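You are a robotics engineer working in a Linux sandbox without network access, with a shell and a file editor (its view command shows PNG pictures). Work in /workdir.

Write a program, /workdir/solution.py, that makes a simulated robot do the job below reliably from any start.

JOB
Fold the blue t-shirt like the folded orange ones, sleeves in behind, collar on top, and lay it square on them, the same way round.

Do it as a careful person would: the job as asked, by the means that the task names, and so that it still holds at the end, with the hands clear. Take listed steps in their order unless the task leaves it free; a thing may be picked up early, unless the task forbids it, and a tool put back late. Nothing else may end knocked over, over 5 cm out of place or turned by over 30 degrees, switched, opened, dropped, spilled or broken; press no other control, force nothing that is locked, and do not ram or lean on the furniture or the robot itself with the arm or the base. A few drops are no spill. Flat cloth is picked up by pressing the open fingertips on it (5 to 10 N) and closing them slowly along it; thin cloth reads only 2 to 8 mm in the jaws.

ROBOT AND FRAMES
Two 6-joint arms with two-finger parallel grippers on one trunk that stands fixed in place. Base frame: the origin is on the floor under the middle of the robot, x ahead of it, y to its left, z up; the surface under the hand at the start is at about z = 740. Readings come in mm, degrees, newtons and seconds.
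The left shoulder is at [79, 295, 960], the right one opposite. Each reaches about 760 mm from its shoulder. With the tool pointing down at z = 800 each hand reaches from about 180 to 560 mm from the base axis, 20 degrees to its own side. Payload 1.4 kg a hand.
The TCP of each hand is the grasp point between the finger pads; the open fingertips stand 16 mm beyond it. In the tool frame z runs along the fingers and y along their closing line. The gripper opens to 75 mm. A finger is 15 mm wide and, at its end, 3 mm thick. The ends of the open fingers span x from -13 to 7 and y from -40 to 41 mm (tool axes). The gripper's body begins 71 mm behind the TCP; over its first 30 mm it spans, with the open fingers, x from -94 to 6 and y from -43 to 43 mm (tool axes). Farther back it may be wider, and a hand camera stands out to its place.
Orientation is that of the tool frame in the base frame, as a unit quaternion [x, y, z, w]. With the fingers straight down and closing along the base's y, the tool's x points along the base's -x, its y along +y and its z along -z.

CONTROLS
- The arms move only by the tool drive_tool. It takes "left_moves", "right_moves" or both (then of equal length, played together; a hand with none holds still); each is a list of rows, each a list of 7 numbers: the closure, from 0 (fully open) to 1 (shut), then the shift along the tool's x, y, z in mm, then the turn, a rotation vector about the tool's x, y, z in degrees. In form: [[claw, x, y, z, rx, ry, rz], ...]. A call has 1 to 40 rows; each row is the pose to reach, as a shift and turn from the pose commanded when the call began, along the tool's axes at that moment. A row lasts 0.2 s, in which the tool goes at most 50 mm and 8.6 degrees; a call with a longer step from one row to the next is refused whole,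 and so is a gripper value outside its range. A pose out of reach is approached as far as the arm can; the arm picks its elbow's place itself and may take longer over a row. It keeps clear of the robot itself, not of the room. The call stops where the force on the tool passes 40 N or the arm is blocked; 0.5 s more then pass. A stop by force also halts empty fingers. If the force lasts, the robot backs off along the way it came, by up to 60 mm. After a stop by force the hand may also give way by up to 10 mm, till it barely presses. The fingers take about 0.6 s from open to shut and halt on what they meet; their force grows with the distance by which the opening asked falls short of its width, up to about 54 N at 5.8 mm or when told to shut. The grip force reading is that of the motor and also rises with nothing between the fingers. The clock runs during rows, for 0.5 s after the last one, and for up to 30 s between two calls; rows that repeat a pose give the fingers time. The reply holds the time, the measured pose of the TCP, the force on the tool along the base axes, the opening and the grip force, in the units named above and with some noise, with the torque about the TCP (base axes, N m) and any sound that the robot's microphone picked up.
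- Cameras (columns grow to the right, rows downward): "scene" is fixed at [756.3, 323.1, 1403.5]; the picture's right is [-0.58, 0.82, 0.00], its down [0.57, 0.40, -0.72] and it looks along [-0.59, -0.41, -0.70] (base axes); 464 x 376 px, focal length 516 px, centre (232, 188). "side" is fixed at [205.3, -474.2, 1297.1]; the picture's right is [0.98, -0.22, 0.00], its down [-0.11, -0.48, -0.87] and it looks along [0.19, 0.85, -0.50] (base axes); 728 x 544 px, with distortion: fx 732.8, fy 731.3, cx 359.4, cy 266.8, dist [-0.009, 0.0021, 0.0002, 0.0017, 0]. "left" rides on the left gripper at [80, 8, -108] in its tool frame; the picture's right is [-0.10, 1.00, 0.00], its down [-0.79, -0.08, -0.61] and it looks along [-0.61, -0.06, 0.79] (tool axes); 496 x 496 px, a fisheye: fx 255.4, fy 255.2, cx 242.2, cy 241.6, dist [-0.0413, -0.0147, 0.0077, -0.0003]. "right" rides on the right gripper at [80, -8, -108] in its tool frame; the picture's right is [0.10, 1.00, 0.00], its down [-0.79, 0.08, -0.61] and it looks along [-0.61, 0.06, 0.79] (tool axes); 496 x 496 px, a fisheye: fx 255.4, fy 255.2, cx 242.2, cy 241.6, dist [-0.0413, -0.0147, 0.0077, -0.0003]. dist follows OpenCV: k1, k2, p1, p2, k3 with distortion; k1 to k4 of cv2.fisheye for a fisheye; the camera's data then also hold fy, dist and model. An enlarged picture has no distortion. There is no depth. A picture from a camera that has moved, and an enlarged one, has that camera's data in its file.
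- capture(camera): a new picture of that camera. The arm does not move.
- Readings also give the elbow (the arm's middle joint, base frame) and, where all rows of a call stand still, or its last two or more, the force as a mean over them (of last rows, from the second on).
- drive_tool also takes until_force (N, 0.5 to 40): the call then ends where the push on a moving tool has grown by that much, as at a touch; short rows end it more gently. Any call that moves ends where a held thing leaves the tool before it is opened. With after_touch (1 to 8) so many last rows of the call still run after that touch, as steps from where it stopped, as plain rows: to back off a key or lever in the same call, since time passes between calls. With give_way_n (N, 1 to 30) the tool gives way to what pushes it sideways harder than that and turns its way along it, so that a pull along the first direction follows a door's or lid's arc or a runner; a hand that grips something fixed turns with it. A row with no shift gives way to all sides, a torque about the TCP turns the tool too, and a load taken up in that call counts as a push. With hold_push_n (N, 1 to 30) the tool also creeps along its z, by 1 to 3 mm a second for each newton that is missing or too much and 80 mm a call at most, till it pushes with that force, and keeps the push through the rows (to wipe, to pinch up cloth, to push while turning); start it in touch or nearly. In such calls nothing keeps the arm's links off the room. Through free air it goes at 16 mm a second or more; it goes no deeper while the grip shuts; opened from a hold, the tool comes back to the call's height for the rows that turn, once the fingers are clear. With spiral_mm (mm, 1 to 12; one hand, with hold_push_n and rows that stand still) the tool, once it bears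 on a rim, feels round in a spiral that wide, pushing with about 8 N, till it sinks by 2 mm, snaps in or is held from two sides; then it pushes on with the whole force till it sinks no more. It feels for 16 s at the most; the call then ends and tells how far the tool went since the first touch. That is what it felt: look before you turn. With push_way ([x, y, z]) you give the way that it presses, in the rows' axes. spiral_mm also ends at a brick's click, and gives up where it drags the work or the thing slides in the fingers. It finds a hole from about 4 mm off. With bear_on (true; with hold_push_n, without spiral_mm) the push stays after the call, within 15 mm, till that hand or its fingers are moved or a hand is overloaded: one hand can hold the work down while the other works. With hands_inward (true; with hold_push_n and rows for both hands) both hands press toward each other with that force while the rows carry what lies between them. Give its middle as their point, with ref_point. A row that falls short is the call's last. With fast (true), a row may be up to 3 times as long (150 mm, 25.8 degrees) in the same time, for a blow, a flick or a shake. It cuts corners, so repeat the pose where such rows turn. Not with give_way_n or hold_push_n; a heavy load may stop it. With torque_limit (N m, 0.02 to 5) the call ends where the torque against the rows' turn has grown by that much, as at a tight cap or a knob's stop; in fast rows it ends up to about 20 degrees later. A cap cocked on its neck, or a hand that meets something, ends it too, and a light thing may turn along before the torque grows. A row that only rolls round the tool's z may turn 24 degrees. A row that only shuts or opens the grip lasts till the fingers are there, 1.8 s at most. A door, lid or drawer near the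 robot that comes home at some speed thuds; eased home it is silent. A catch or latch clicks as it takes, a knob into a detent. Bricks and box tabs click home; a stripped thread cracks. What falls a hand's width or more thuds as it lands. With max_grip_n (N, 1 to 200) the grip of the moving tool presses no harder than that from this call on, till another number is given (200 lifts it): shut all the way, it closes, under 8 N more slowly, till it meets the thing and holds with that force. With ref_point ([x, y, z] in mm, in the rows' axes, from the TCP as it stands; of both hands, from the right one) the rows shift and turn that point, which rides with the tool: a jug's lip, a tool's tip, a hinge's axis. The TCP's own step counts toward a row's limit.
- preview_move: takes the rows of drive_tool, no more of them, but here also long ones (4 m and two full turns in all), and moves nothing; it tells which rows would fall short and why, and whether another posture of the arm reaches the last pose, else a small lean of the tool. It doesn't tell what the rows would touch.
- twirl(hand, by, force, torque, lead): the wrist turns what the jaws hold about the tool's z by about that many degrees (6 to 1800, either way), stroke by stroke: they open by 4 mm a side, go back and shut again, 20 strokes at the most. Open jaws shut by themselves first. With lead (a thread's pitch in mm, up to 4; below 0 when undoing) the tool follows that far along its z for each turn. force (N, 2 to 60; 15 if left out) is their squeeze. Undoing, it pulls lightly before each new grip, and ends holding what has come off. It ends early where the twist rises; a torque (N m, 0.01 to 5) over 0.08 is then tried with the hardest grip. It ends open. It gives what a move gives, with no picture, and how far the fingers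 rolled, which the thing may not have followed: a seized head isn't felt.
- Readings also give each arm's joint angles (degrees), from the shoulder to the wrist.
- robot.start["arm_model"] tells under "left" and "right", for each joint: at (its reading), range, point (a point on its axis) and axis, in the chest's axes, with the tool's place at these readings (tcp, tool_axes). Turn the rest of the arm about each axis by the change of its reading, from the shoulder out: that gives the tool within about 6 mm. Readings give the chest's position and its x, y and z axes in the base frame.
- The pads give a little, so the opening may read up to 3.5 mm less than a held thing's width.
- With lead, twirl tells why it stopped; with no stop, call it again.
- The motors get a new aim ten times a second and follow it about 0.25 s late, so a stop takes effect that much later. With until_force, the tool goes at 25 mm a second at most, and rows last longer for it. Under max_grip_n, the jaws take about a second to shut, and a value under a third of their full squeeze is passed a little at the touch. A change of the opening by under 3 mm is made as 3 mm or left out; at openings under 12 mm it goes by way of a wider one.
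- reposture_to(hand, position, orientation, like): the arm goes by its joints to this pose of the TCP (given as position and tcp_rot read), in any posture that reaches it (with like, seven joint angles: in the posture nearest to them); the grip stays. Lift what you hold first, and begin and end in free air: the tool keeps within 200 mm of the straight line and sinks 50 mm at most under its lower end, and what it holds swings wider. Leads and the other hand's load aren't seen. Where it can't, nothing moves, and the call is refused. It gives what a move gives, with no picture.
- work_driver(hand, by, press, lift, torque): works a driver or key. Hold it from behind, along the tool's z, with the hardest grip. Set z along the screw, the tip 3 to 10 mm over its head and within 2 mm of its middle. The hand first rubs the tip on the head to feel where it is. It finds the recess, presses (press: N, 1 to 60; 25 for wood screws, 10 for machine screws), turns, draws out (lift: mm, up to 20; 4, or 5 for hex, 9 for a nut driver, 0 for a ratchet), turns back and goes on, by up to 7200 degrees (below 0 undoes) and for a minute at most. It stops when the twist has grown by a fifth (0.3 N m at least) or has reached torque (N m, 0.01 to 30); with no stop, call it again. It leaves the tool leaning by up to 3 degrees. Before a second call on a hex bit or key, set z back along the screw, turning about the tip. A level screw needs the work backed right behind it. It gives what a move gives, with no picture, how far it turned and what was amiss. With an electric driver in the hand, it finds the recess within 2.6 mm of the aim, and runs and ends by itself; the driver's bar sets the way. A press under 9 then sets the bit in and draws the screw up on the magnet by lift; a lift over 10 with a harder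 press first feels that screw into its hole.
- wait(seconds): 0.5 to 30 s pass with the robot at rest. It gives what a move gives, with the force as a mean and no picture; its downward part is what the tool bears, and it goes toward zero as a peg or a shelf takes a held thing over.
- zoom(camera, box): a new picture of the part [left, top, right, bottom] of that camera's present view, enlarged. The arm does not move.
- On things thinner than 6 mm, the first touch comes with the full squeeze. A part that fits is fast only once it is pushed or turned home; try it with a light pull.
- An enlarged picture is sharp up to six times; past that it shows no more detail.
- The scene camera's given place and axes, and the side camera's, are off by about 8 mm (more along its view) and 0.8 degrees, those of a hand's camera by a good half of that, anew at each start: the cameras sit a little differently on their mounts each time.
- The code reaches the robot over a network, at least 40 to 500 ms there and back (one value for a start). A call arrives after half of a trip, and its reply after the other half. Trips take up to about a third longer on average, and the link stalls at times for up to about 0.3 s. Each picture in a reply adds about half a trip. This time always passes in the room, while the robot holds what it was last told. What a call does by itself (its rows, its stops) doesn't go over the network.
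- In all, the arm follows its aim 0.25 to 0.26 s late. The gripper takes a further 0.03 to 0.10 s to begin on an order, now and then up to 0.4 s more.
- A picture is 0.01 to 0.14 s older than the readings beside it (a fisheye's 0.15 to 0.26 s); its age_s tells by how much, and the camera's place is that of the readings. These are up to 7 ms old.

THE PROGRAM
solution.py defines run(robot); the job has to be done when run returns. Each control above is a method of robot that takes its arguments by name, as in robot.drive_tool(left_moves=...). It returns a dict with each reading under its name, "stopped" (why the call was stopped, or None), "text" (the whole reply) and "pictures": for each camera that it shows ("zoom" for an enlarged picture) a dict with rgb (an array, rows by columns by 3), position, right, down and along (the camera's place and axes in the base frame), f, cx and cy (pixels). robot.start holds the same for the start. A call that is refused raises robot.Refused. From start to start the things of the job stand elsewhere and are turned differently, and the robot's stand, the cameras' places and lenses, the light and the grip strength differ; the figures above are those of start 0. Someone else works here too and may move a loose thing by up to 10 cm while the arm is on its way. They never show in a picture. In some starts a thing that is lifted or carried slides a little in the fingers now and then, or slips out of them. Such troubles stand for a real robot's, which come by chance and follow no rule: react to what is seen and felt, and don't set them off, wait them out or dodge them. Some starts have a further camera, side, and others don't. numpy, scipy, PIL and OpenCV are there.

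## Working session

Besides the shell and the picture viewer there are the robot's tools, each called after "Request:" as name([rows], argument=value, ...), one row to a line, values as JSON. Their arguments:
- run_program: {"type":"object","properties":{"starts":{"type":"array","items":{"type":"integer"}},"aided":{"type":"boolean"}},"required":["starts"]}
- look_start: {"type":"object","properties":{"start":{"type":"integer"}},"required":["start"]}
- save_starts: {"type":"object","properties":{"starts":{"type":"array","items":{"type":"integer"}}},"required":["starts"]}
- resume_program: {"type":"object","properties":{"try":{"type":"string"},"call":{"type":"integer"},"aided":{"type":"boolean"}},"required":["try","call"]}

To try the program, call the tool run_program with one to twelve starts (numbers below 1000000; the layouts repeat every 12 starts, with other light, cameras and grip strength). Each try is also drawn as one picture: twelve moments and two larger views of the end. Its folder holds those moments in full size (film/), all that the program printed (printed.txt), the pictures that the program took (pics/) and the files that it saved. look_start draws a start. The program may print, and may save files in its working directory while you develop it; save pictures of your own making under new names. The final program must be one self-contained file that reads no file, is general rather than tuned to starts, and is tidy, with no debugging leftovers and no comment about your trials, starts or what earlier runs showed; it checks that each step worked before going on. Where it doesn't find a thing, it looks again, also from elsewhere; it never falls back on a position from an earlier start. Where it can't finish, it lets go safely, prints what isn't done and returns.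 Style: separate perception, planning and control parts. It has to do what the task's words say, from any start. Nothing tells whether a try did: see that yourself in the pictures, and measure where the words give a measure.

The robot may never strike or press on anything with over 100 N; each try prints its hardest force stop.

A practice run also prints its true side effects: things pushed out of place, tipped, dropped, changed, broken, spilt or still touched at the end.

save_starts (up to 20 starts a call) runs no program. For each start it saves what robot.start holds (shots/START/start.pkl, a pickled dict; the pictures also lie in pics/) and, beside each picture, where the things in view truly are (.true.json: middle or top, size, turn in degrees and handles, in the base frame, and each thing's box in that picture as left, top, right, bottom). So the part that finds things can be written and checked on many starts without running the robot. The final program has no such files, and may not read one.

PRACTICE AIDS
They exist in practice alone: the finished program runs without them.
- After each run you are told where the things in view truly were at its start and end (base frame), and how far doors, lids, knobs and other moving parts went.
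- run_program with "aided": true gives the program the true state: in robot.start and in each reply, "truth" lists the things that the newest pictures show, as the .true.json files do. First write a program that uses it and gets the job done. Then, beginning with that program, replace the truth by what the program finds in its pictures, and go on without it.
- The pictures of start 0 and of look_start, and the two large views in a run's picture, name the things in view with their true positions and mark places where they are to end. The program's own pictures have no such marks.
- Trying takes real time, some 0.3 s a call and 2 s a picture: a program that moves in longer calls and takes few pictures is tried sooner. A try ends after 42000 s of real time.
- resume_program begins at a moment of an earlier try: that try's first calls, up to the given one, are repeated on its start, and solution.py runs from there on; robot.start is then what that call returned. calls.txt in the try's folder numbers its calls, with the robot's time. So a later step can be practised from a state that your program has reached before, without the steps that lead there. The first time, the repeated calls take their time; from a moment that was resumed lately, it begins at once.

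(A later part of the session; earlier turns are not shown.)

```bash
cd /workdir; for s in 0 1 2 3 6 7 9 10 11 12 13 14; do echo "== $s"; grep -E "VAR|PRESS|LOOK|PAIR|GRAB|HANG|STRETCH|stopp|force" runs/006_start$s/log.txt | cut -c1-260; done | head -250
```

```text
== 0
VAR none 7 5
PRESS 4 [ 0.7 -0.9  1.1]
PRESS 8 [ 0.7 -1.6  0.6]
PRESS 14 [ 0.  -1.5 -0.4]
PRESS 0 [-0.5 -1.8  0.8]
PRESS 4 [-1.6  2.9  0.2]
PRESS 8 [-1.9  2.5 -1. ]
PRESS 14 [-3.   2.2 -2.7]
PRESS 0 [-1.2  1.9  0.7]
LOOK 0 area 32975 open 0.2 [[435.0, 53.0, 746.0], [461.0, 101.0, 742.0], [500.0, 44.0, 741.0], [486.0, 223.0, 747.0]] [529.0, 116.0, 742.0]
PAIR ['S1'] ['S1']
#33 drive_tool t=43.3 real=14/49 rows=10  L [470, 184, 760] F[2, 0, 1] w75.1 R [508, -4, 765] F[8, 6, -1] w75.1 stopped in row 4 (right hand): the force on the tool passed its limit at 53 N (the readings are from after the stop); the commanded pose is now the 
    TEXT stops so far: 1, the hardest at 53 N | stopped in row 4 (right hand): the force on the tool passed its limit at 53 N (the readings are from after the stop); the commanded pose is now the measured one
GRAB ('left', array([466.6, 182.9]), np.float64(78.1010075080111), 0, 'tip err', array([-0. , -3. ,  2.9]), 75.1) ('right', array([497. , -17.8]), np.float64(107.61481416562725), 5, 'tip err', array([ 2.3,  1.5, -1.3]), 75.1)
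STRETCH 282 278
HANG 285 [ 662.2  240.5 1252.9] [ 665.6  -44.8 1259.1] [[434.0, 53.0, 746.0], [461.0, 101.0, 742.0], [500.0, 45.0, 741.0], [480.0, 225.0, 750.0]] [530.0, 118.0, 742.0]
LOOK 1 area 31812 open 0.21 [[434.0, 53.0, 746.0], [461.0, 101.0, 742.0], [500.0, 45.0, 741.0], [480.0, 225.0, 750.0]] [530.0, 118.0, 742.0]
PAIR ['S1'] ['S1']
#40 drive_tool t=58.1 real=14/96 rows=10  L [462, 187, 758] F[2, -1, 0] w75.1 R [499, -10, 765] F[-5, -6, 1] w75.1 stopped in row 4 (left hand): the force on the tool passed its limit at 47 N (the readings are from after the stop); the commanded pose is now th
    TEXT stops so far: 2, the hardest at 53 N | stopped in row 4 (left hand): the force on the tool passed its limit at 47 N (the readings are from after the stop); the commanded pose is now the measured one
GRAB ('left', array([461.5, 183.8]), np.float64(78.26828348780651), 0, 'tip err', array([-3.2, -0.7,  1.9]), 75.1) ('right', array([496.1, -20. ]), np.float64(108.60042898854527), 5, 'tip err', array([-6.6, -3. , -0.3]), 75.1)
STRETCH 286 285
HANG 291 [ 657.8  244.7 1258.7] [ 664.4  -47.1 1256.6] [[433.0, 53.0, 746.0], [461.0, 100.0, 742.0], [500.0, 45.0, 741.0], [470.0, 225.0, 752.0]] [531.0, 120.0, 742.0]
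LOOK 2 area 32400 open 0.21 [[433.0, 53.0, 746.0], [461.0, 100.0, 742.0], [500.0, 45.0, 741.0], [470.0, 225.0, 752.0]] [531.0, 120.0, 742.0]
PAIR ['S1'] ['S1']
GRAB ('left', array([453.9, 184.1]), np.float64(64.52359501079945), 0, 'tip err', array([10. , -0.8,  0.1]), 5.9) ('right', array([498.4, -18.5]), np.float64(117.05332862755643), 0, 'tip err', array([ 5.8,  9.5, -4.4]), 7.0)
STRETCH 287 284
STRETCH 367 355
STRETCH 447 392
HANG 376 [ 660.8  287.6 1259.1] [ 662.2  -88.3 1243.6] [[592.0, 31.0, 1009.0], [660.0, -32.0, 1161.0], [660.0, -48.0, 1133.0], [670.0, 313.0, 1279.0]] [672.0, 97.0, 1142.0]
LOOK 3 area 54875 open 0.35 [[436.0, -14.0, 742.0], [353.0, -36.0, 742.0], [394.0, -61.0, 741.0], [273.0, 322.0, 754.0]] [423.0, 115.0, 750.0]
== 1
VAR vert 7 5
PRESS 4 [-0.1 -0.2 -1.6]
PRESS 8 [ 0.5 -0.6 -1.6]
PRESS 14 [ 0.1 -0.2 -2.6]
PRESS 0 [-3.  -1.  -0.3]
PRESS 4 [-1.8  1.5 -1.9]
PRESS 8 [-3.2  1.6 -4.1]
PRESS 14 [-3.3  1.6 -4.7]
PRESS 0 [1.1 1.8 3.4]
LOOK 0 area 31893 open 0.2 [[442.0, 109.0, 746.0], [471.0, 155.0, 742.0], [507.0, 96.0, 741.0], [504.0, 276.0, 747.0]] [540.0, 166.0, 742.0]
PAIR ['S1'] ['S1']
#33 drive_tool t=54.5 real=11/54 rows=10  L [488, 242, 763] F[0, 0, -1] w75.1 R [519, 46, 770] F[1, 0, 0] w75.1 stopped in row 4 (right hand): the force on the tool passed its limit at 62 N (the readings are from after the stop); the commanded pose is now the 
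    TEXT stops so far: 1, the hardest at 62 N | stopped in row 4 (right hand): the force on the tool passed its limit at 62 N (the readings are from after the stop); the commanded pose is now the measured one
GRAB ('left', array([485.7, 241. ]), np.float64(79.38650225663685), 0, 'tip err', array([-1.7, -0.6,  2.7]), 75.1) ('right', array([503.8,  48.3]), np.float64(101.1931556386943), 30, 'tip err', array([ 3. ,  0.3, 11.1]), 75.1)
STRETCH 273 265
HANG 264 [ 656.4  233.6 1259.7] [ 662.5  -30.7 1249.3] [[442.0, 109.0, 746.0], [471.0, 155.0, 742.0], [507.0, 96.0, 741.0], [500.0, 277.0, 747.0]] [540.0, 166.0, 742.0]
LOOK 1 area 32231 open 0.21 [[442.0, 109.0, 746.0], [471.0, 155.0, 742.0], [507.0, 96.0, 741.0], [500.0, 277.0, 747.0]] [540.0, 166.0, 742.0]
PAIR ['S1'] ['S1']
#40 drive_tool t=74.3 real=9/103 rows=10  L [484, 242, 766] F[3, 0, -1] w75.1 R [506, 38, 763] F[3, 3, 1] w74.5 stopped in row 4 (right hand): the force on the tool passed its limit at 89 N (the readings are from after the stop); the commanded pose is now the 
    TEXT stops so far: 2, the hardest at 89 N | stopped in row 4 (right hand): the force on the tool passed its limit at 89 N (the readings are from after the stop); the commanded pose is now the measured one
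GRAB ('left', array([479.8, 241.7]), np.float64(77.00189987678436), 0, 'tip err', array([-0.1,  0.1,  6.1]), 75.1) ('right', array([496.2,  39.7]), np.float64(89.62453606964851), 20, 'tip err', array([-1.4, -1.8,  2.7]), 74.5)
STRETCH 282 274
HANG 277 [ 658.1  236.9 1261.1] [ 661.7  -40.1 1256.3] [[442.0, 109.0, 746.0], [471.0, 155.0, 742.0], [507.0, 96.0, 741.0], [497.0, 278.0, 746.0]] [540.0, 166.0, 742.0]
LOOK 2 area 32212 open 0.21 [[442.0, 109.0, 746.0], [471.0, 155.0, 742.0], [507.0, 96.0, 741.0], [497.0, 278.0, 746.0]] [540.0, 166.0, 742.0]
PAIR ['S1'] ['S1']
GRAB ('left', array([478.2, 242.4]), np.float64(77.220649745081), 0, 'tip err', array([ 2.7,  2.6, -2.3]), 4.4) ('right', array([498.5,  41.2]), np.float64(83.64602893310217), 20, 'tip err', array([-3.6, -3.1,  0. ]), 5.4)
STRETCH 282 274
STRETCH 362 353
STRETCH 442 421
STRETCH 522 463
HANG 440 [ 658.   320.8 1258.5] [ 660.8 -119.7 1246.2] [[637.0, 78.0, 986.0], [705.0, -131.0, 1157.0], [715.0, -132.0, 1134.0], [663.0, 349.0, 1273.0]] [661.0, 126.0, 1125.0]
LOOK 3 area 65050 open 0.44 [[517.0, 67.0, 742.0], [404.0, -128.0, 742.0], [451.0, -150.0, 741.0], [251.0, 285.0, 741.0]] [425.0, 122.0, 747.0]
== 2
VAR fore 7 5
PRESS 4 [0.8 0.4 0.9]
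PRESS 8 [1.  0.1 0.9]
PRESS 14 [ 1.  -0.5 -0. ]
PRESS 0 [-1.4 -0.6  1.4]
PRESS 4 [-2.2  2.4  1.2]
PRESS 8 [-2.8  2.   0.8]
PRESS 14 [-3.7  0.9 -0.7]
PRESS 0 [-1.8  1.5  1.5]
LOOK 0 area 31443 open 0.2 [[386.0, -50.0, 746.0], [428.0, -17.0, 742.0], [442.0, -84.0, 741.0], [498.0, 87.0, 747.0]] [497.0, -29.0, 742.0]
PAIR ['S1'] ['S1']
#33 drive_tool t=39.7 real=15/48 rows=10  L [474, 68, 759] F[-8, 4, 2] w74.9 R [426, -136, 764] F[1, 2, 0] w74.9 stopped in row 4 (left hand): the force on the tool passed its limit at 41 N (the readings are from after the stop); the commanded pose is now the 
    TEXT stops so far: 1, the hardest at 41 N | stopped in row 4 (left hand): the force on the tool passed its limit at 41 N (the readings are from after the stop); the commanded pose is now the measured one
GRAB ('left', array([482.7,  59.9]), np.float64(44.15604417043235), 0, 'tip err', array([-1.2,  4.4,  2.9]), 74.9) ('right', array([ 429.3, -136.7]), np.float64(82.03007608796236), 0, 'tip err', array([1.8, 2. , 1.5]), 74.9)
STRETCH 283 284
HANG 290 [ 658.1  244.3 1254.2] [ 660.7  -45.9 1247.5] [[383.0, -49.0, 746.0], [428.0, -16.0, 742.0], [441.0, -82.0, 741.0], [494.0, 90.0, 751.0]] [499.0, -27.0, 742.0]
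LOOK 1 area 32043 open 0.21 [[383.0, -49.0, 746.0], [428.0, -16.0, 742.0], [441.0, -82.0, 741.0], [494.0, 90.0, 751.0]] [499.0, -27.0, 742.0]
PAIR ['S1'] ['S1']
GRAB ('left', array([477.2,  60.7]), np.float64(52.8259115162802), 0, 'tip err', array([-0.7,  5.4, -0.9]), 3.9) ('right', array([ 428.3, -142.3]), np.float64(81.59091516665774), 0, 'tip err', array([-4.1,  1.8, -7.7]), 5.5)
STRETCH 288 282
STRETCH 368 357
STRETCH 448 411
HANG 400 [ 657.8  303.4 1255. ] [ 659.3  -96.9 1233.3] [[677.0, 26.0, 1016.0], [645.0, -63.0, 1154.0], [676.0, -67.0, 1120.0], [650.0, 326.0, 1268.0]] [680.0, 93.0, 1127.0]
LOOK 2 area 59431 open 0.37 [[452.0, -8.0, 742.0], [308.0, -56.0, 742.0], [387.0, -89.0, 741.0], [267.0, 317.0, 748.0]] [419.0, 100.0, 742.0]
PAIR ['S0', 'S1'] ['H0', 'S0', 'S1']
GRAB ('left', array([286.6, 286.2]), np.float64(-71.90492644198858), 0, 'tip err', array([-1.8, -3.3, -0.2]), 4.7) ('right', array([372.8, -73. ]), np.float64(117.34405103291624), 0, 'tip err', array([ 2.7,  3.5, -2.4]), 9.0)
STRETCH 449 407
HANG 394 [ 661.7  296.7 1251.1] [ 662.8  -97.8 1237.6] [[753.0, 213.0, 915.0], [748.0, -94.0, 943.0], [671.0, -104.0, 1237.0], [664.0, 330.0, 1248.0]] [698.0, 64.0, 1199.0]
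LOOK 3 area 114918 open 0.68 [[627.0, 195.0, 742.0], [551.0, -119.0, 742.0], [290.0, -110.0, 749.0], [267.0, 322.0, 754.0]] [358.0, 61.0, 752.0]
== 3
VAR snap 7 5
PRESS 4 [-0.  -0.7 -2.2]
PRESS 8 [ 0.2 -0.5 -2.6]
PRESS 14 [ 0.  -0.2 -2.8]
PRESS 0 [-3.6 -1.3 -1.4]
PRESS 4 [-4.1  1.4 -2.4]
PRESS 8 [-4.8  1.2 -3. ]
PRESS 14 [-5.9  1.  -5.2]
PRESS 0 [-3.  -0.9 -1.6]
LOOK 0 area 34256 open 0.2 [[507.0, -4.0, 746.0], [518.0, 49.0, 742.0], [572.0, 6.0, 741.0], [508.0, 174.0, 747.0]] [580.0, 83.0, 742.0]
PAIR ['S1'] ['S1']
GRAB ('left', array([502.1, 124.1]), np.float64(-93.04109540128938), 0, 'tip err', array([ 6.8, -2.6, -3. ]), 7.5) ('right', array([598.5, -62.4]), np.float64(79.51534738811142), 35, 'tip err', array([-10.5,   2.7,   9.9]), 7.2)
STRETCH 289 261
STRETCH 369 293
HANG 269 [ 659.5  237.6 1247.8] [ 656.2  -32.4 1249.2] [[682.0, 140.0, 1095.0], [704.0, 4.0, 1091.0], [675.0, -46.0, 1113.0], [653.0, 271.0, 1244.0]] [674.0, 165.0, 1064.0]
LOOK 1 area 49400 open 0.37 [[402.0, 173.0, 742.0], [413.0, -47.0, 741.0], [442.0, -74.0, 741.0], [293.0, 277.0, 749.0]] [454.0, 163.0, 746.0]
PAIR ['H1', 'S0', 'S1'] ['H1', 'S0', 'S1']
GRAB ('left', array([308.1, 237.1]), np.float64(-69.11102960360492), 0, 'tip err', array([ 5.2, -0.7, -1. ]), 7.8) ('right', array([425.5, -56.4]), np.float64(95.82692643988992), 0, 'tip err', array([-3.5, -0.5,  3.3]), 8.1)
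STRETCH 396 378
STRETCH 476 421
HANG 401 [ 660.6  302.  1245.6] [ 658.   -99.5 1253.1] [[678.0, 182.0, 1084.0], [710.0, 97.0, 984.0], [687.0, -103.0, 1233.0], [665.0, 340.0, 1232.0]] [720.0, 132.0, 1155.0]
LOOK 2 area 69537 open 0.42 [[430.0, 180.0, 747.0], [488.0, 109.0, 742.0], [316.0, -123.0, 741.0], [281.0, 321.0, 741.0]] [433.0, 126.0, 746.0]
PAIR ['S0', 'S1'] ['H1', 'S0', 'S1']
GRAB ('left', array([287.8, 286.1]), np.float64(-90.73800767783227), 0, 'tip err', array([-3. , -2. , -1.6]), 5.8) ('right', array([ 306.8, -102.3]), np.float64(80.12474179918615), 0, 'tip err', array([-10.9,   1.2,   3.7]), 7.2)
STRETCH 468 452
STRETCH 548 486
HANG 465 [ 661.4  333.5 1248.5] [ 659.8 -131.8 1247.4] [[763.0, 316.0, 1059.0], [728.0, 46.0, 976.0], [684.0, -129.0, 1233.0], [664.0, 379.0, 1248.0]] [722.0, 138.0, 1221.0]
LOOK 3 area 91062 open 0.55 [[492.0, 349.0, 747.0], [522.0, 60.0, 744.0], [333.0, -92.0, 742.0], [297.0, 388.0, 750.0]] [367.0, 154.0, 746.0]
== 6
VAR none 10 3
LOOK 0 area 34581 open 0.2 [[498.0, -113.0, 746.0], [521.0, -65.0, 742.0], [563.0, -120.0, 741.0], [541.0, 59.0, 747.0]] [589.0, -46.0, 742.0]
PAIR ['S1'] ['S1']
GRAB ('left', array([533. ,  29.1]), np.float64(85.06667568177193), 0, 'tip err', array([-3.7,  6.6, -7.3]), 4.1) ('right', array([ 583.8, -172. ]), np.float64(-93.66586101451009), 0, 'tip err', array([-21.9,  -0.8,   2.6]), 4.3)
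STRETCH 287 288
STRETCH 367 369
STRETCH 447 434
STRETCH 527 470
HANG 452 [ 655.9  327.5 1260.3] [ 650.3 -125.3 1256.7] [[739.0, 97.0, 1002.0], [687.0, -143.0, 1086.0], [710.0, -152.0, 1140.0], [646.0, 341.0, 1280.0]] [693.0, 106.0, 1142.0]
LOOK 1 area 70312 open 0.46 [[512.0, 79.0, 742.0], [420.0, -151.0, 742.0], [444.0, -136.0, 749.0], [269.0, 346.0, 747.0]] [428.0, 131.0, 746.0]
PAIR ['H1', 'S0', 'S1'] ['H0', 'H1', 'S0', 'S1']
GRAB ('left', array([281.2, 318.3]), np.float64(-71.85262511503657), 0, 'tip err', array([-1.9, -2. , -2.2]), 6.5) ('right', array([ 414.3, -117. ]), np.float64(-61.159881869682124), 0, 'tip err', array([10.9,  3.1,  2.2]), 5.9)
STRETCH 535 512
STRETCH 615 543
HANG 519 [ 658.   360.2 1251.5] [ 659.2 -159.5 1251.5] [[652.0, 36.0, 1053.0], [674.0, -197.0, 1253.0], [664.0, -187.0, 1253.0], [664.0, 380.0, 1264.0]] [704.0, 107.0, 1209.0]
LOOK 2 area 66918 open 0.42 [[500.0, 49.0, 742.0], [282.0, -155.0, 758.0], [310.0, -116.0, 757.0], [302.0, 398.0, 741.0]] [376.0, 145.0, 746.0]
PAIR ['H0', 'H1'] ['H0', 'H1', 'S1']
#41 drive_tool t=60.1 real=7/522 rows=8  L [463, 64, 763] F[-4, 1, 0] w75.1 R [293, -118, 757] F[0, 0, 0] w75.1 stopped in row 4 (left hand): the force on the tool passed its limit at 58 N (the readings are from after the stop); the commanded pose is now the m
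    TEXT stops so far: 1, the hardest at 58 N | stopped in row 4 (left hand): the force on the tool passed its limit at 58 N (the readings are from after the stop); the commanded pose is now the measured one
GRAB ('left', array([466.3,  64.7]), np.float64(-6.585827103447741), 0, 'tip err', array([0.2, 5.1, 2.1]), 75.1) ('right', array([ 294.9, -113.8]), np.float64(69.8122505253562), 0, 'tip err', array([-1.6,  1.3,  1.8]), 75.1)
STRETCH 327 324
HANG 330 [ 656.5  265.9 1257.8] [ 657.1  -65.  1258.1] [[501.0, 50.0, 742.0], [282.0, -155.0, 758.0], [311.0, -116.0, 757.0], [302.0, 398.0, 741.0]] [377.0, 145.0, 746.0]
LOOK 3 area 66918 open 0.42 [[501.0, 50.0, 742.0], [282.0, -155.0, 758.0], [311.0, -116.0, 757.0], [302.0, 398.0, 741.0]] [377.0, 145.0, 746.0]
== 7
VAR vert 10 3
PRESS 4 [ 1.  -0.6  1.6]
PRESS 8 [ 1.4 -0.4  1.5]
PRESS 14 [ 1.1 -0.   0.5]
PRESS 0 [ 0.2 -0.8  1.8]
PRESS 4 [-0.3  2.7  1.3]
PRESS 8 [-0.8  2.6  0.5]
PRESS 14 [-1.6  2.5 -0.4]
PRESS 0 [0.6 2.6 3.3]
LOOK 0 area 31356 open 0.2 [[373.0, 24.0, 746.0], [397.0, 72.0, 742.0], [438.0, 16.0, 741.0], [419.0, 195.0, 747.0]] [465.0, 89.0, 742.0]
PAIR ['S1'] ['S1']
#33 drive_tool t=49.9 real=20/61 rows=8  L [414, 156, 762] F[2, 0, -1] w75.0 R [449, -45, 761] F[3, 4, 1] w75.0 stopped in row 4 (right hand): the force on the tool passed its limit at 40 N (the readings are from after the stop); the commanded pose is now the 
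    TEXT stops so far: 1, the hardest at 40 N | stopped in row 4 (right hand): the force on the tool passed its limit at 40 N (the readings are from after the stop); the commanded pose is now the measured one
GRAB ('left', array([409. , 166.1]), np.float64(57.68855557597922), 0, 'tip err', array([ 5.2, -3.5,  7.1]), 75.0) ('right', array([448.4, -29.3]), np.float64(112.33113163117707), 0, 'tip err', array([ 2.2, -1. ,  0.4]), 75.0)
STRETCH 279 270
HANG 273 [ 658.9  231.8 1253.3] [ 663.7  -41.6 1254.2] [[369.0, 23.0, 746.0], [398.0, 71.0, 742.0], [437.0, 18.0, 741.0], [410.0, 196.0, 746.0]] [466.0, 90.0, 742.0]
LOOK 1 area 31593 open 0.21 [[369.0, 23.0, 746.0], [398.0, 71.0, 742.0], [437.0, 18.0, 741.0], [410.0, 196.0, 746.0]] [466.0, 90.0, 742.0]
PAIR ['S1'] ['S1']
#40 drive_tool t=68.2 real=14/114 rows=8  L [401, 159, 758] F[0, 0, 1] w75.0 R [443, -45, 763] F[4, 2, 2] w75.0 stopped in row 4 (left hand): the force on the tool passed its limit at 76 N (the readings are from after the stop); the commanded pose is now the m
    TEXT stops so far: 2, the hardest at 76 N | stopped in row 4 (left hand): the force on the tool passed its limit at 76 N (the readings are from after the stop); the commanded pose is now the measured one
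GRAB ('left', array([403.5, 166.9]), np.float64(-93.38017839784351), 0, 'tip err', array([ 0.1, -2.4,  4.5]), 75.0) ('right', array([448.4, -32.4]), np.float64(-49.24562772575888), 0, 'tip err', array([-3. ,  1.8,  0.9]), 75.0)
STRETCH 284 276
HANG 280 [ 658.3  241.9 1257.4] [ 659.8  -38.8 1255.3] [[369.0, 23.0, 745.0], [398.0, 71.0, 742.0], [437.0, 18.0, 741.0], [409.0, 195.0, 745.0]] [466.0, 90.0, 742.0]
LOOK 2 area 32450 open 0.21 [[369.0, 23.0, 745.0], [398.0, 71.0, 742.0], [437.0, 18.0, 741.0], [409.0, 195.0, 745.0]] [466.0, 90.0, 742.0]
PAIR ['S1'] ['S1']
GRAB ('left', array([401.5, 167.1]), np.float64(-87.69887579409897), 0, 'tip err', array([-2. , -2.2,  1.6]), 7.0) ('right', array([451. , -31.1]), np.float64(-47.383585526976105), 0, 'tip err', array([12.7,  4.9, -1.5]), 8.1)
STRETCH 284 249
HANG 236 [ 661.3  222.3 1251.2] [ 659.1  -13.8 1249.3] [[657.0, 115.0, 1092.0], [661.0, 22.0, 1127.0], [670.0, 33.0, 1117.0], [664.0, 236.0, 1248.0]] [691.0, 68.0, 1092.0]
LOOK 3 area 44700 open 0.29 [[362.0, 113.0, 742.0], [344.0, -21.0, 742.0], [369.0, -6.0, 742.0], [302.0, 247.0, 746.0]] [440.0, 71.0, 742.0]
== 9
VAR fore 10 3
PRESS 4 [-0.8 -0.3 -3.7]
PRESS 8 [-1.1 -0.4 -3.8]
PRESS 14 [-0.9 -0.7 -4.2]
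PRESS 0 [-3.4 -1.4 -3. ]
PRESS 4 [-3.   0.5 -4.1]
PRESS 8 [-4.   1.3 -5. ]
PRESS 14 [-4.5  1.2 -5.9]
PRESS 0 [-3.5  1.  -1.3]
LOOK 0 area 32631 open 0.2 [[461.0, 64.0, 746.0], [500.0, 101.0, 742.0], [520.0, 35.0, 741.0], [562.0, 210.0, 747.0]] [570.0, 95.0, 742.0]
PAIR ['S1'] ['S1']
GRAB ('left', array([542.6, 170.3]), np.float64(46.54467171564147), 0, 'tip err', array([10.1, -5.5, -3.7]), 6.4) ('right', array([504.5, -21.3]), np.float64(89.40975370787646), 10, 'tip err', array([-4.5, -1.2, -3.2]), 6.4)
STRETCH 275 271
STRETCH 355 350
STRETCH 435 412
STRETCH 515 447
HANG 422 [ 660.1  312.8 1256. ] [ 659.3 -109.2 1241.9] [[724.0, 69.0, 1003.0], [690.0, -73.0, 1141.0], [680.0, -107.0, 1123.0], [645.0, 349.0, 1279.0]] [710.0, 137.0, 1127.0]
LOOK 1 area 65837 open 0.4 [[506.0, 62.0, 742.0], [344.0, -92.0, 742.0], [414.0, -133.0, 741.0], [295.0, 319.0, 745.0]] [414.0, 134.0, 753.0]
PAIR ['S0', 'S1'] ['H0', 'S0', 'S1']
GRAB ('left', array([300.8, 280. ]), np.float64(-82.00627153466958), 0, 'tip err', array([-3.1, -3.4, -3.1]), 6.4) ('right', array([ 400.5, -108.8]), np.float64(107.14661392658377), 0, 'tip err', array([ 0.1,  5.1, -0.6]), 9.0)
STRETCH 481 467
STRETCH 561 501
HANG 482 [ 663.6  343.3 1250.6] [ 659.8 -139.3 1248.2] [[656.0, 272.0, 914.0], [686.0, -65.0, 928.0], [673.0, -152.0, 1235.0], [646.0, 383.0, 1258.0]] [687.0, 118.0, 1190.0]
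LOOK 2 area 127400 open 0.75 [[609.0, 279.0, 742.0], [608.0, -65.0, 742.0], [300.0, -156.0, 748.0], [279.0, 371.0, 762.0]] [362.0, 111.0, 746.0]
PAIR ['S0', 'S1'] ['H0', 'H1', 'S0', 'S1']
#51 drive_tool t=78.5 real=4/559 rows=8  L [279, 358, 759] F[0, 0, -2] w75.1 R [290, -117, 758] F[2, 0, 1] w74.8 stopped in row 4 (right hand): the force on the tool passed its limit at 40 N (the readings are from after the stop); the commanded pose is now the
    TEXT stops so far: 1, the hardest at 40 N | stopped in row 4 (right hand): the force on the tool passed its limit at 40 N (the readings are from after the stop); the commanded pose is now the measured one
GRAB ('left', array([292.7, 355.1]), np.float64(84.55190235733807), 0, 'tip err', array([-3.6,  0.3,  2.2]), 75.1) ('right', array([ 285.7, -127.5]), np.float64(84.70074314992854), 0, 'tip err', array([-1.6,  1.9,  1.3]), 74.8)
STRETCH 562 562
HANG 566 [ 657.   383.6 1262.4] [ 662.  -183.3 1257.1] [[609.0, 279.0, 742.0], [608.0, -65.0, 742.0], [302.0, -157.0, 749.0], [279.0, 371.0, 762.0]] [362.0, 111.0, 746.0]
LOOK 3 area 126381 open 0.74 [[609.0, 279.0, 742.0], [608.0, -65.0, 742.0], [302.0, -157.0, 749.0], [279.0, 371.0, 762.0]] [362.0, 111.0, 746.0]
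== 10
VAR snap 10 3
PRESS 4 [3.  0.4 2. ]
PRESS 8 [3.4 0.7 1.2]
PRESS 14 [3.3 0.3 0.2]
PRESS 0 [2.6 0.3 2.5]
PRESS 4 [-1.4  0.3  0.5]
PRESS 8 [-1.2  0.1  0. ]
PRESS 14 [-2.3  0.2 -2.3]
PRESS 0 [ 2.9 -1.   6. ]
LOOK 0 area 33831 open 0.2 [[454.0, 50.0, 746.0], [464.0, 103.0, 742.0], [519.0, 61.0, 741.0], [452.0, 228.0, 747.0]] [525.0, 139.0, 742.0]
PAIR ['S1'] ['S1']
GRAB ('left', array([440.3, 190.5]), np.float64(-83.09287072012336), 0, 'tip err', array([-2.4, -1.4, -1.4]), 6.8) ('right', array([536.9,   5.3]), np.float64(80.91116805734396), 25, 'tip err', array([-22.5,  -2.3,  -2.1]), 6.6)
STRETCH 288 266
STRETCH 368 361
STRETCH 448 432
STRETCH 528 464
HANG 439 [ 661.4  320.5 1249.6] [ 657.9 -118.8 1242.2] [[764.0, 86.0, 994.0], [697.0, -96.0, 1136.0], [723.0, -154.0, 1150.0], [669.0, 350.0, 1254.0]] [711.0, 115.0, 1135.0]
LOOK 1 area 62450 open 0.42 [[543.0, 67.0, 747.0], [424.0, -107.0, 743.0], [459.0, -156.0, 741.0], [302.0, 283.0, 749.0]] [439.0, 113.0, 746.0]
PAIR ['S0', 'S1'] ['H0', 'S0', 'S1']
GRAB ('left', array([291.7, 245.2]), np.float64(-84.8242025623568), 0, 'tip err', array([-3.6, -2.6,  0.2]), 4.8) ('right', array([ 425. , -134.2]), np.float64(-63.404782272682155), 0, 'tip err', array([-10.6,  -3.6,  -2.1]), 12.5)
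STRETCH 482 462
STRETCH 562 500
HANG 479 [ 661.5  339.5 1249.9] [ 655.7 -139.8 1255.6] [[689.0, 35.0, 1044.0], [666.0, -98.0, 1253.0], [683.0, -155.0, 1251.0], [678.0, 370.0, 1262.0]] [716.0, 124.0, 1232.0]
LOOK 2 area 63325 open 0.4 [[507.0, 23.0, 742.0], [305.0, -109.0, 765.0], [312.0, -164.0, 750.0], [276.0, 347.0, 753.0]] [359.0, 98.0, 754.0]
PAIR ['S0', 'S1'] ['H0', 'S0', 'S1']
GRAB ('left', array([280. , 310.2]), np.float64(-70.42761916560117), 0, 'tip err', array([-2.3, -2.9,  0.3]), 4.4) ('right', array([ 296.3, -144.7]), np.float64(79.68460312453112), 0, 'tip err', array([-2.8,  3.8, -1.4]), 7.5)
STRETCH 535 486
HANG 471 [ 663.8  333.1 1246.5] [ 658.8 -138.8 1244.5] [[764.0, 14.0, 1094.0], [647.0, -106.0, 1265.0], [673.0, -151.0, 1243.0], [672.0, 370.0, 1245.0]] [699.0, 95.0, 1245.0]
LOOK 3 area 61512 open 0.38 [[504.0, 19.0, 742.0], [312.0, -105.0, 761.0], [318.0, -157.0, 746.0], [295.0, 353.0, 752.0]] [368.0, 91.0, 769.0]
== 11
VAR none 7 9
PRESS 4 [-1.2 -0.1 -3.7]
PRESS 8 [-0.9 -0.7 -4.4]
PRESS 14 [-1.  -0.2 -5.7]
PRESS 0 [-3.8 -1.  -2.3]
PRESS 4 [-5.3  0.3 -5.3]
PRESS 8 [-6.3  0.1 -7.7]
PRESS 14 [-6.6  0.1 -9. ]
PRESS 0 [-3.6  0.8 -4.3]
```

```bash
cd /workdir; cat dev/mont.py; python3 dev/mont.py /tmp/m1.png 4 400 $(for s in 0 1 2 3; do for i in 0 1 2 3; do echo runs/006_start$s/top_$i.png; done; done); python3 dev/mont.py /tmp/m2.png 4 400 $(for s in 6 7 9 10; do for i in 0 1 2 3; do echo runs/006_start$s/top_$i.png; done; done); python3 dev/mont.py /tmp/m3.png 4 400 $(for s in 11 12 13 14; do for i in 0 1 2 3; do echo runs/006_start$s/top_$i.png; done; done)
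```

```text
import sys,cv2,numpy as np,pickle
# mont.py out cols size files...
out,cols,size=sys.argv[1],int(sys.argv[2]),int(sys.argv[3]);ims=[]
for f in sys.argv[4:]:
    im=pickle.load(open(f,'rb'))['pic']['rgb'][...,::-1].copy() if f.endswith('.pkl') else cv2.imread(f)
    k=size/max(im.shape[:2]);im=cv2.resize(im,None,fx=k,fy=k,interpolation=cv2.INTER_AREA if k<1 else cv2.INTER_CUBIC)
    cv2.putText(im,'/'.join(f.split('/')[-2:]).replace('shot_','').replace('start','s').rsplit('.',1)[0][-34:],(3,14),0,.45,(0,255,0),1);ims.append(im)
H=max(i.shape[0] for i in ims);W=max(i.shape[1] for i in ims)
ims=[np.pad(i,((0,H-i.shape[0]),(0,W-i.shape[1]),(0,0))) for i in ims]
while len(ims)%cols: ims.append(np.zeros_like(ims[0]))
cv2.imwrite(out,np.vstack([np.hstack(ims[i:i+cols]) for i in range(0,len(ims),cols)]))
```

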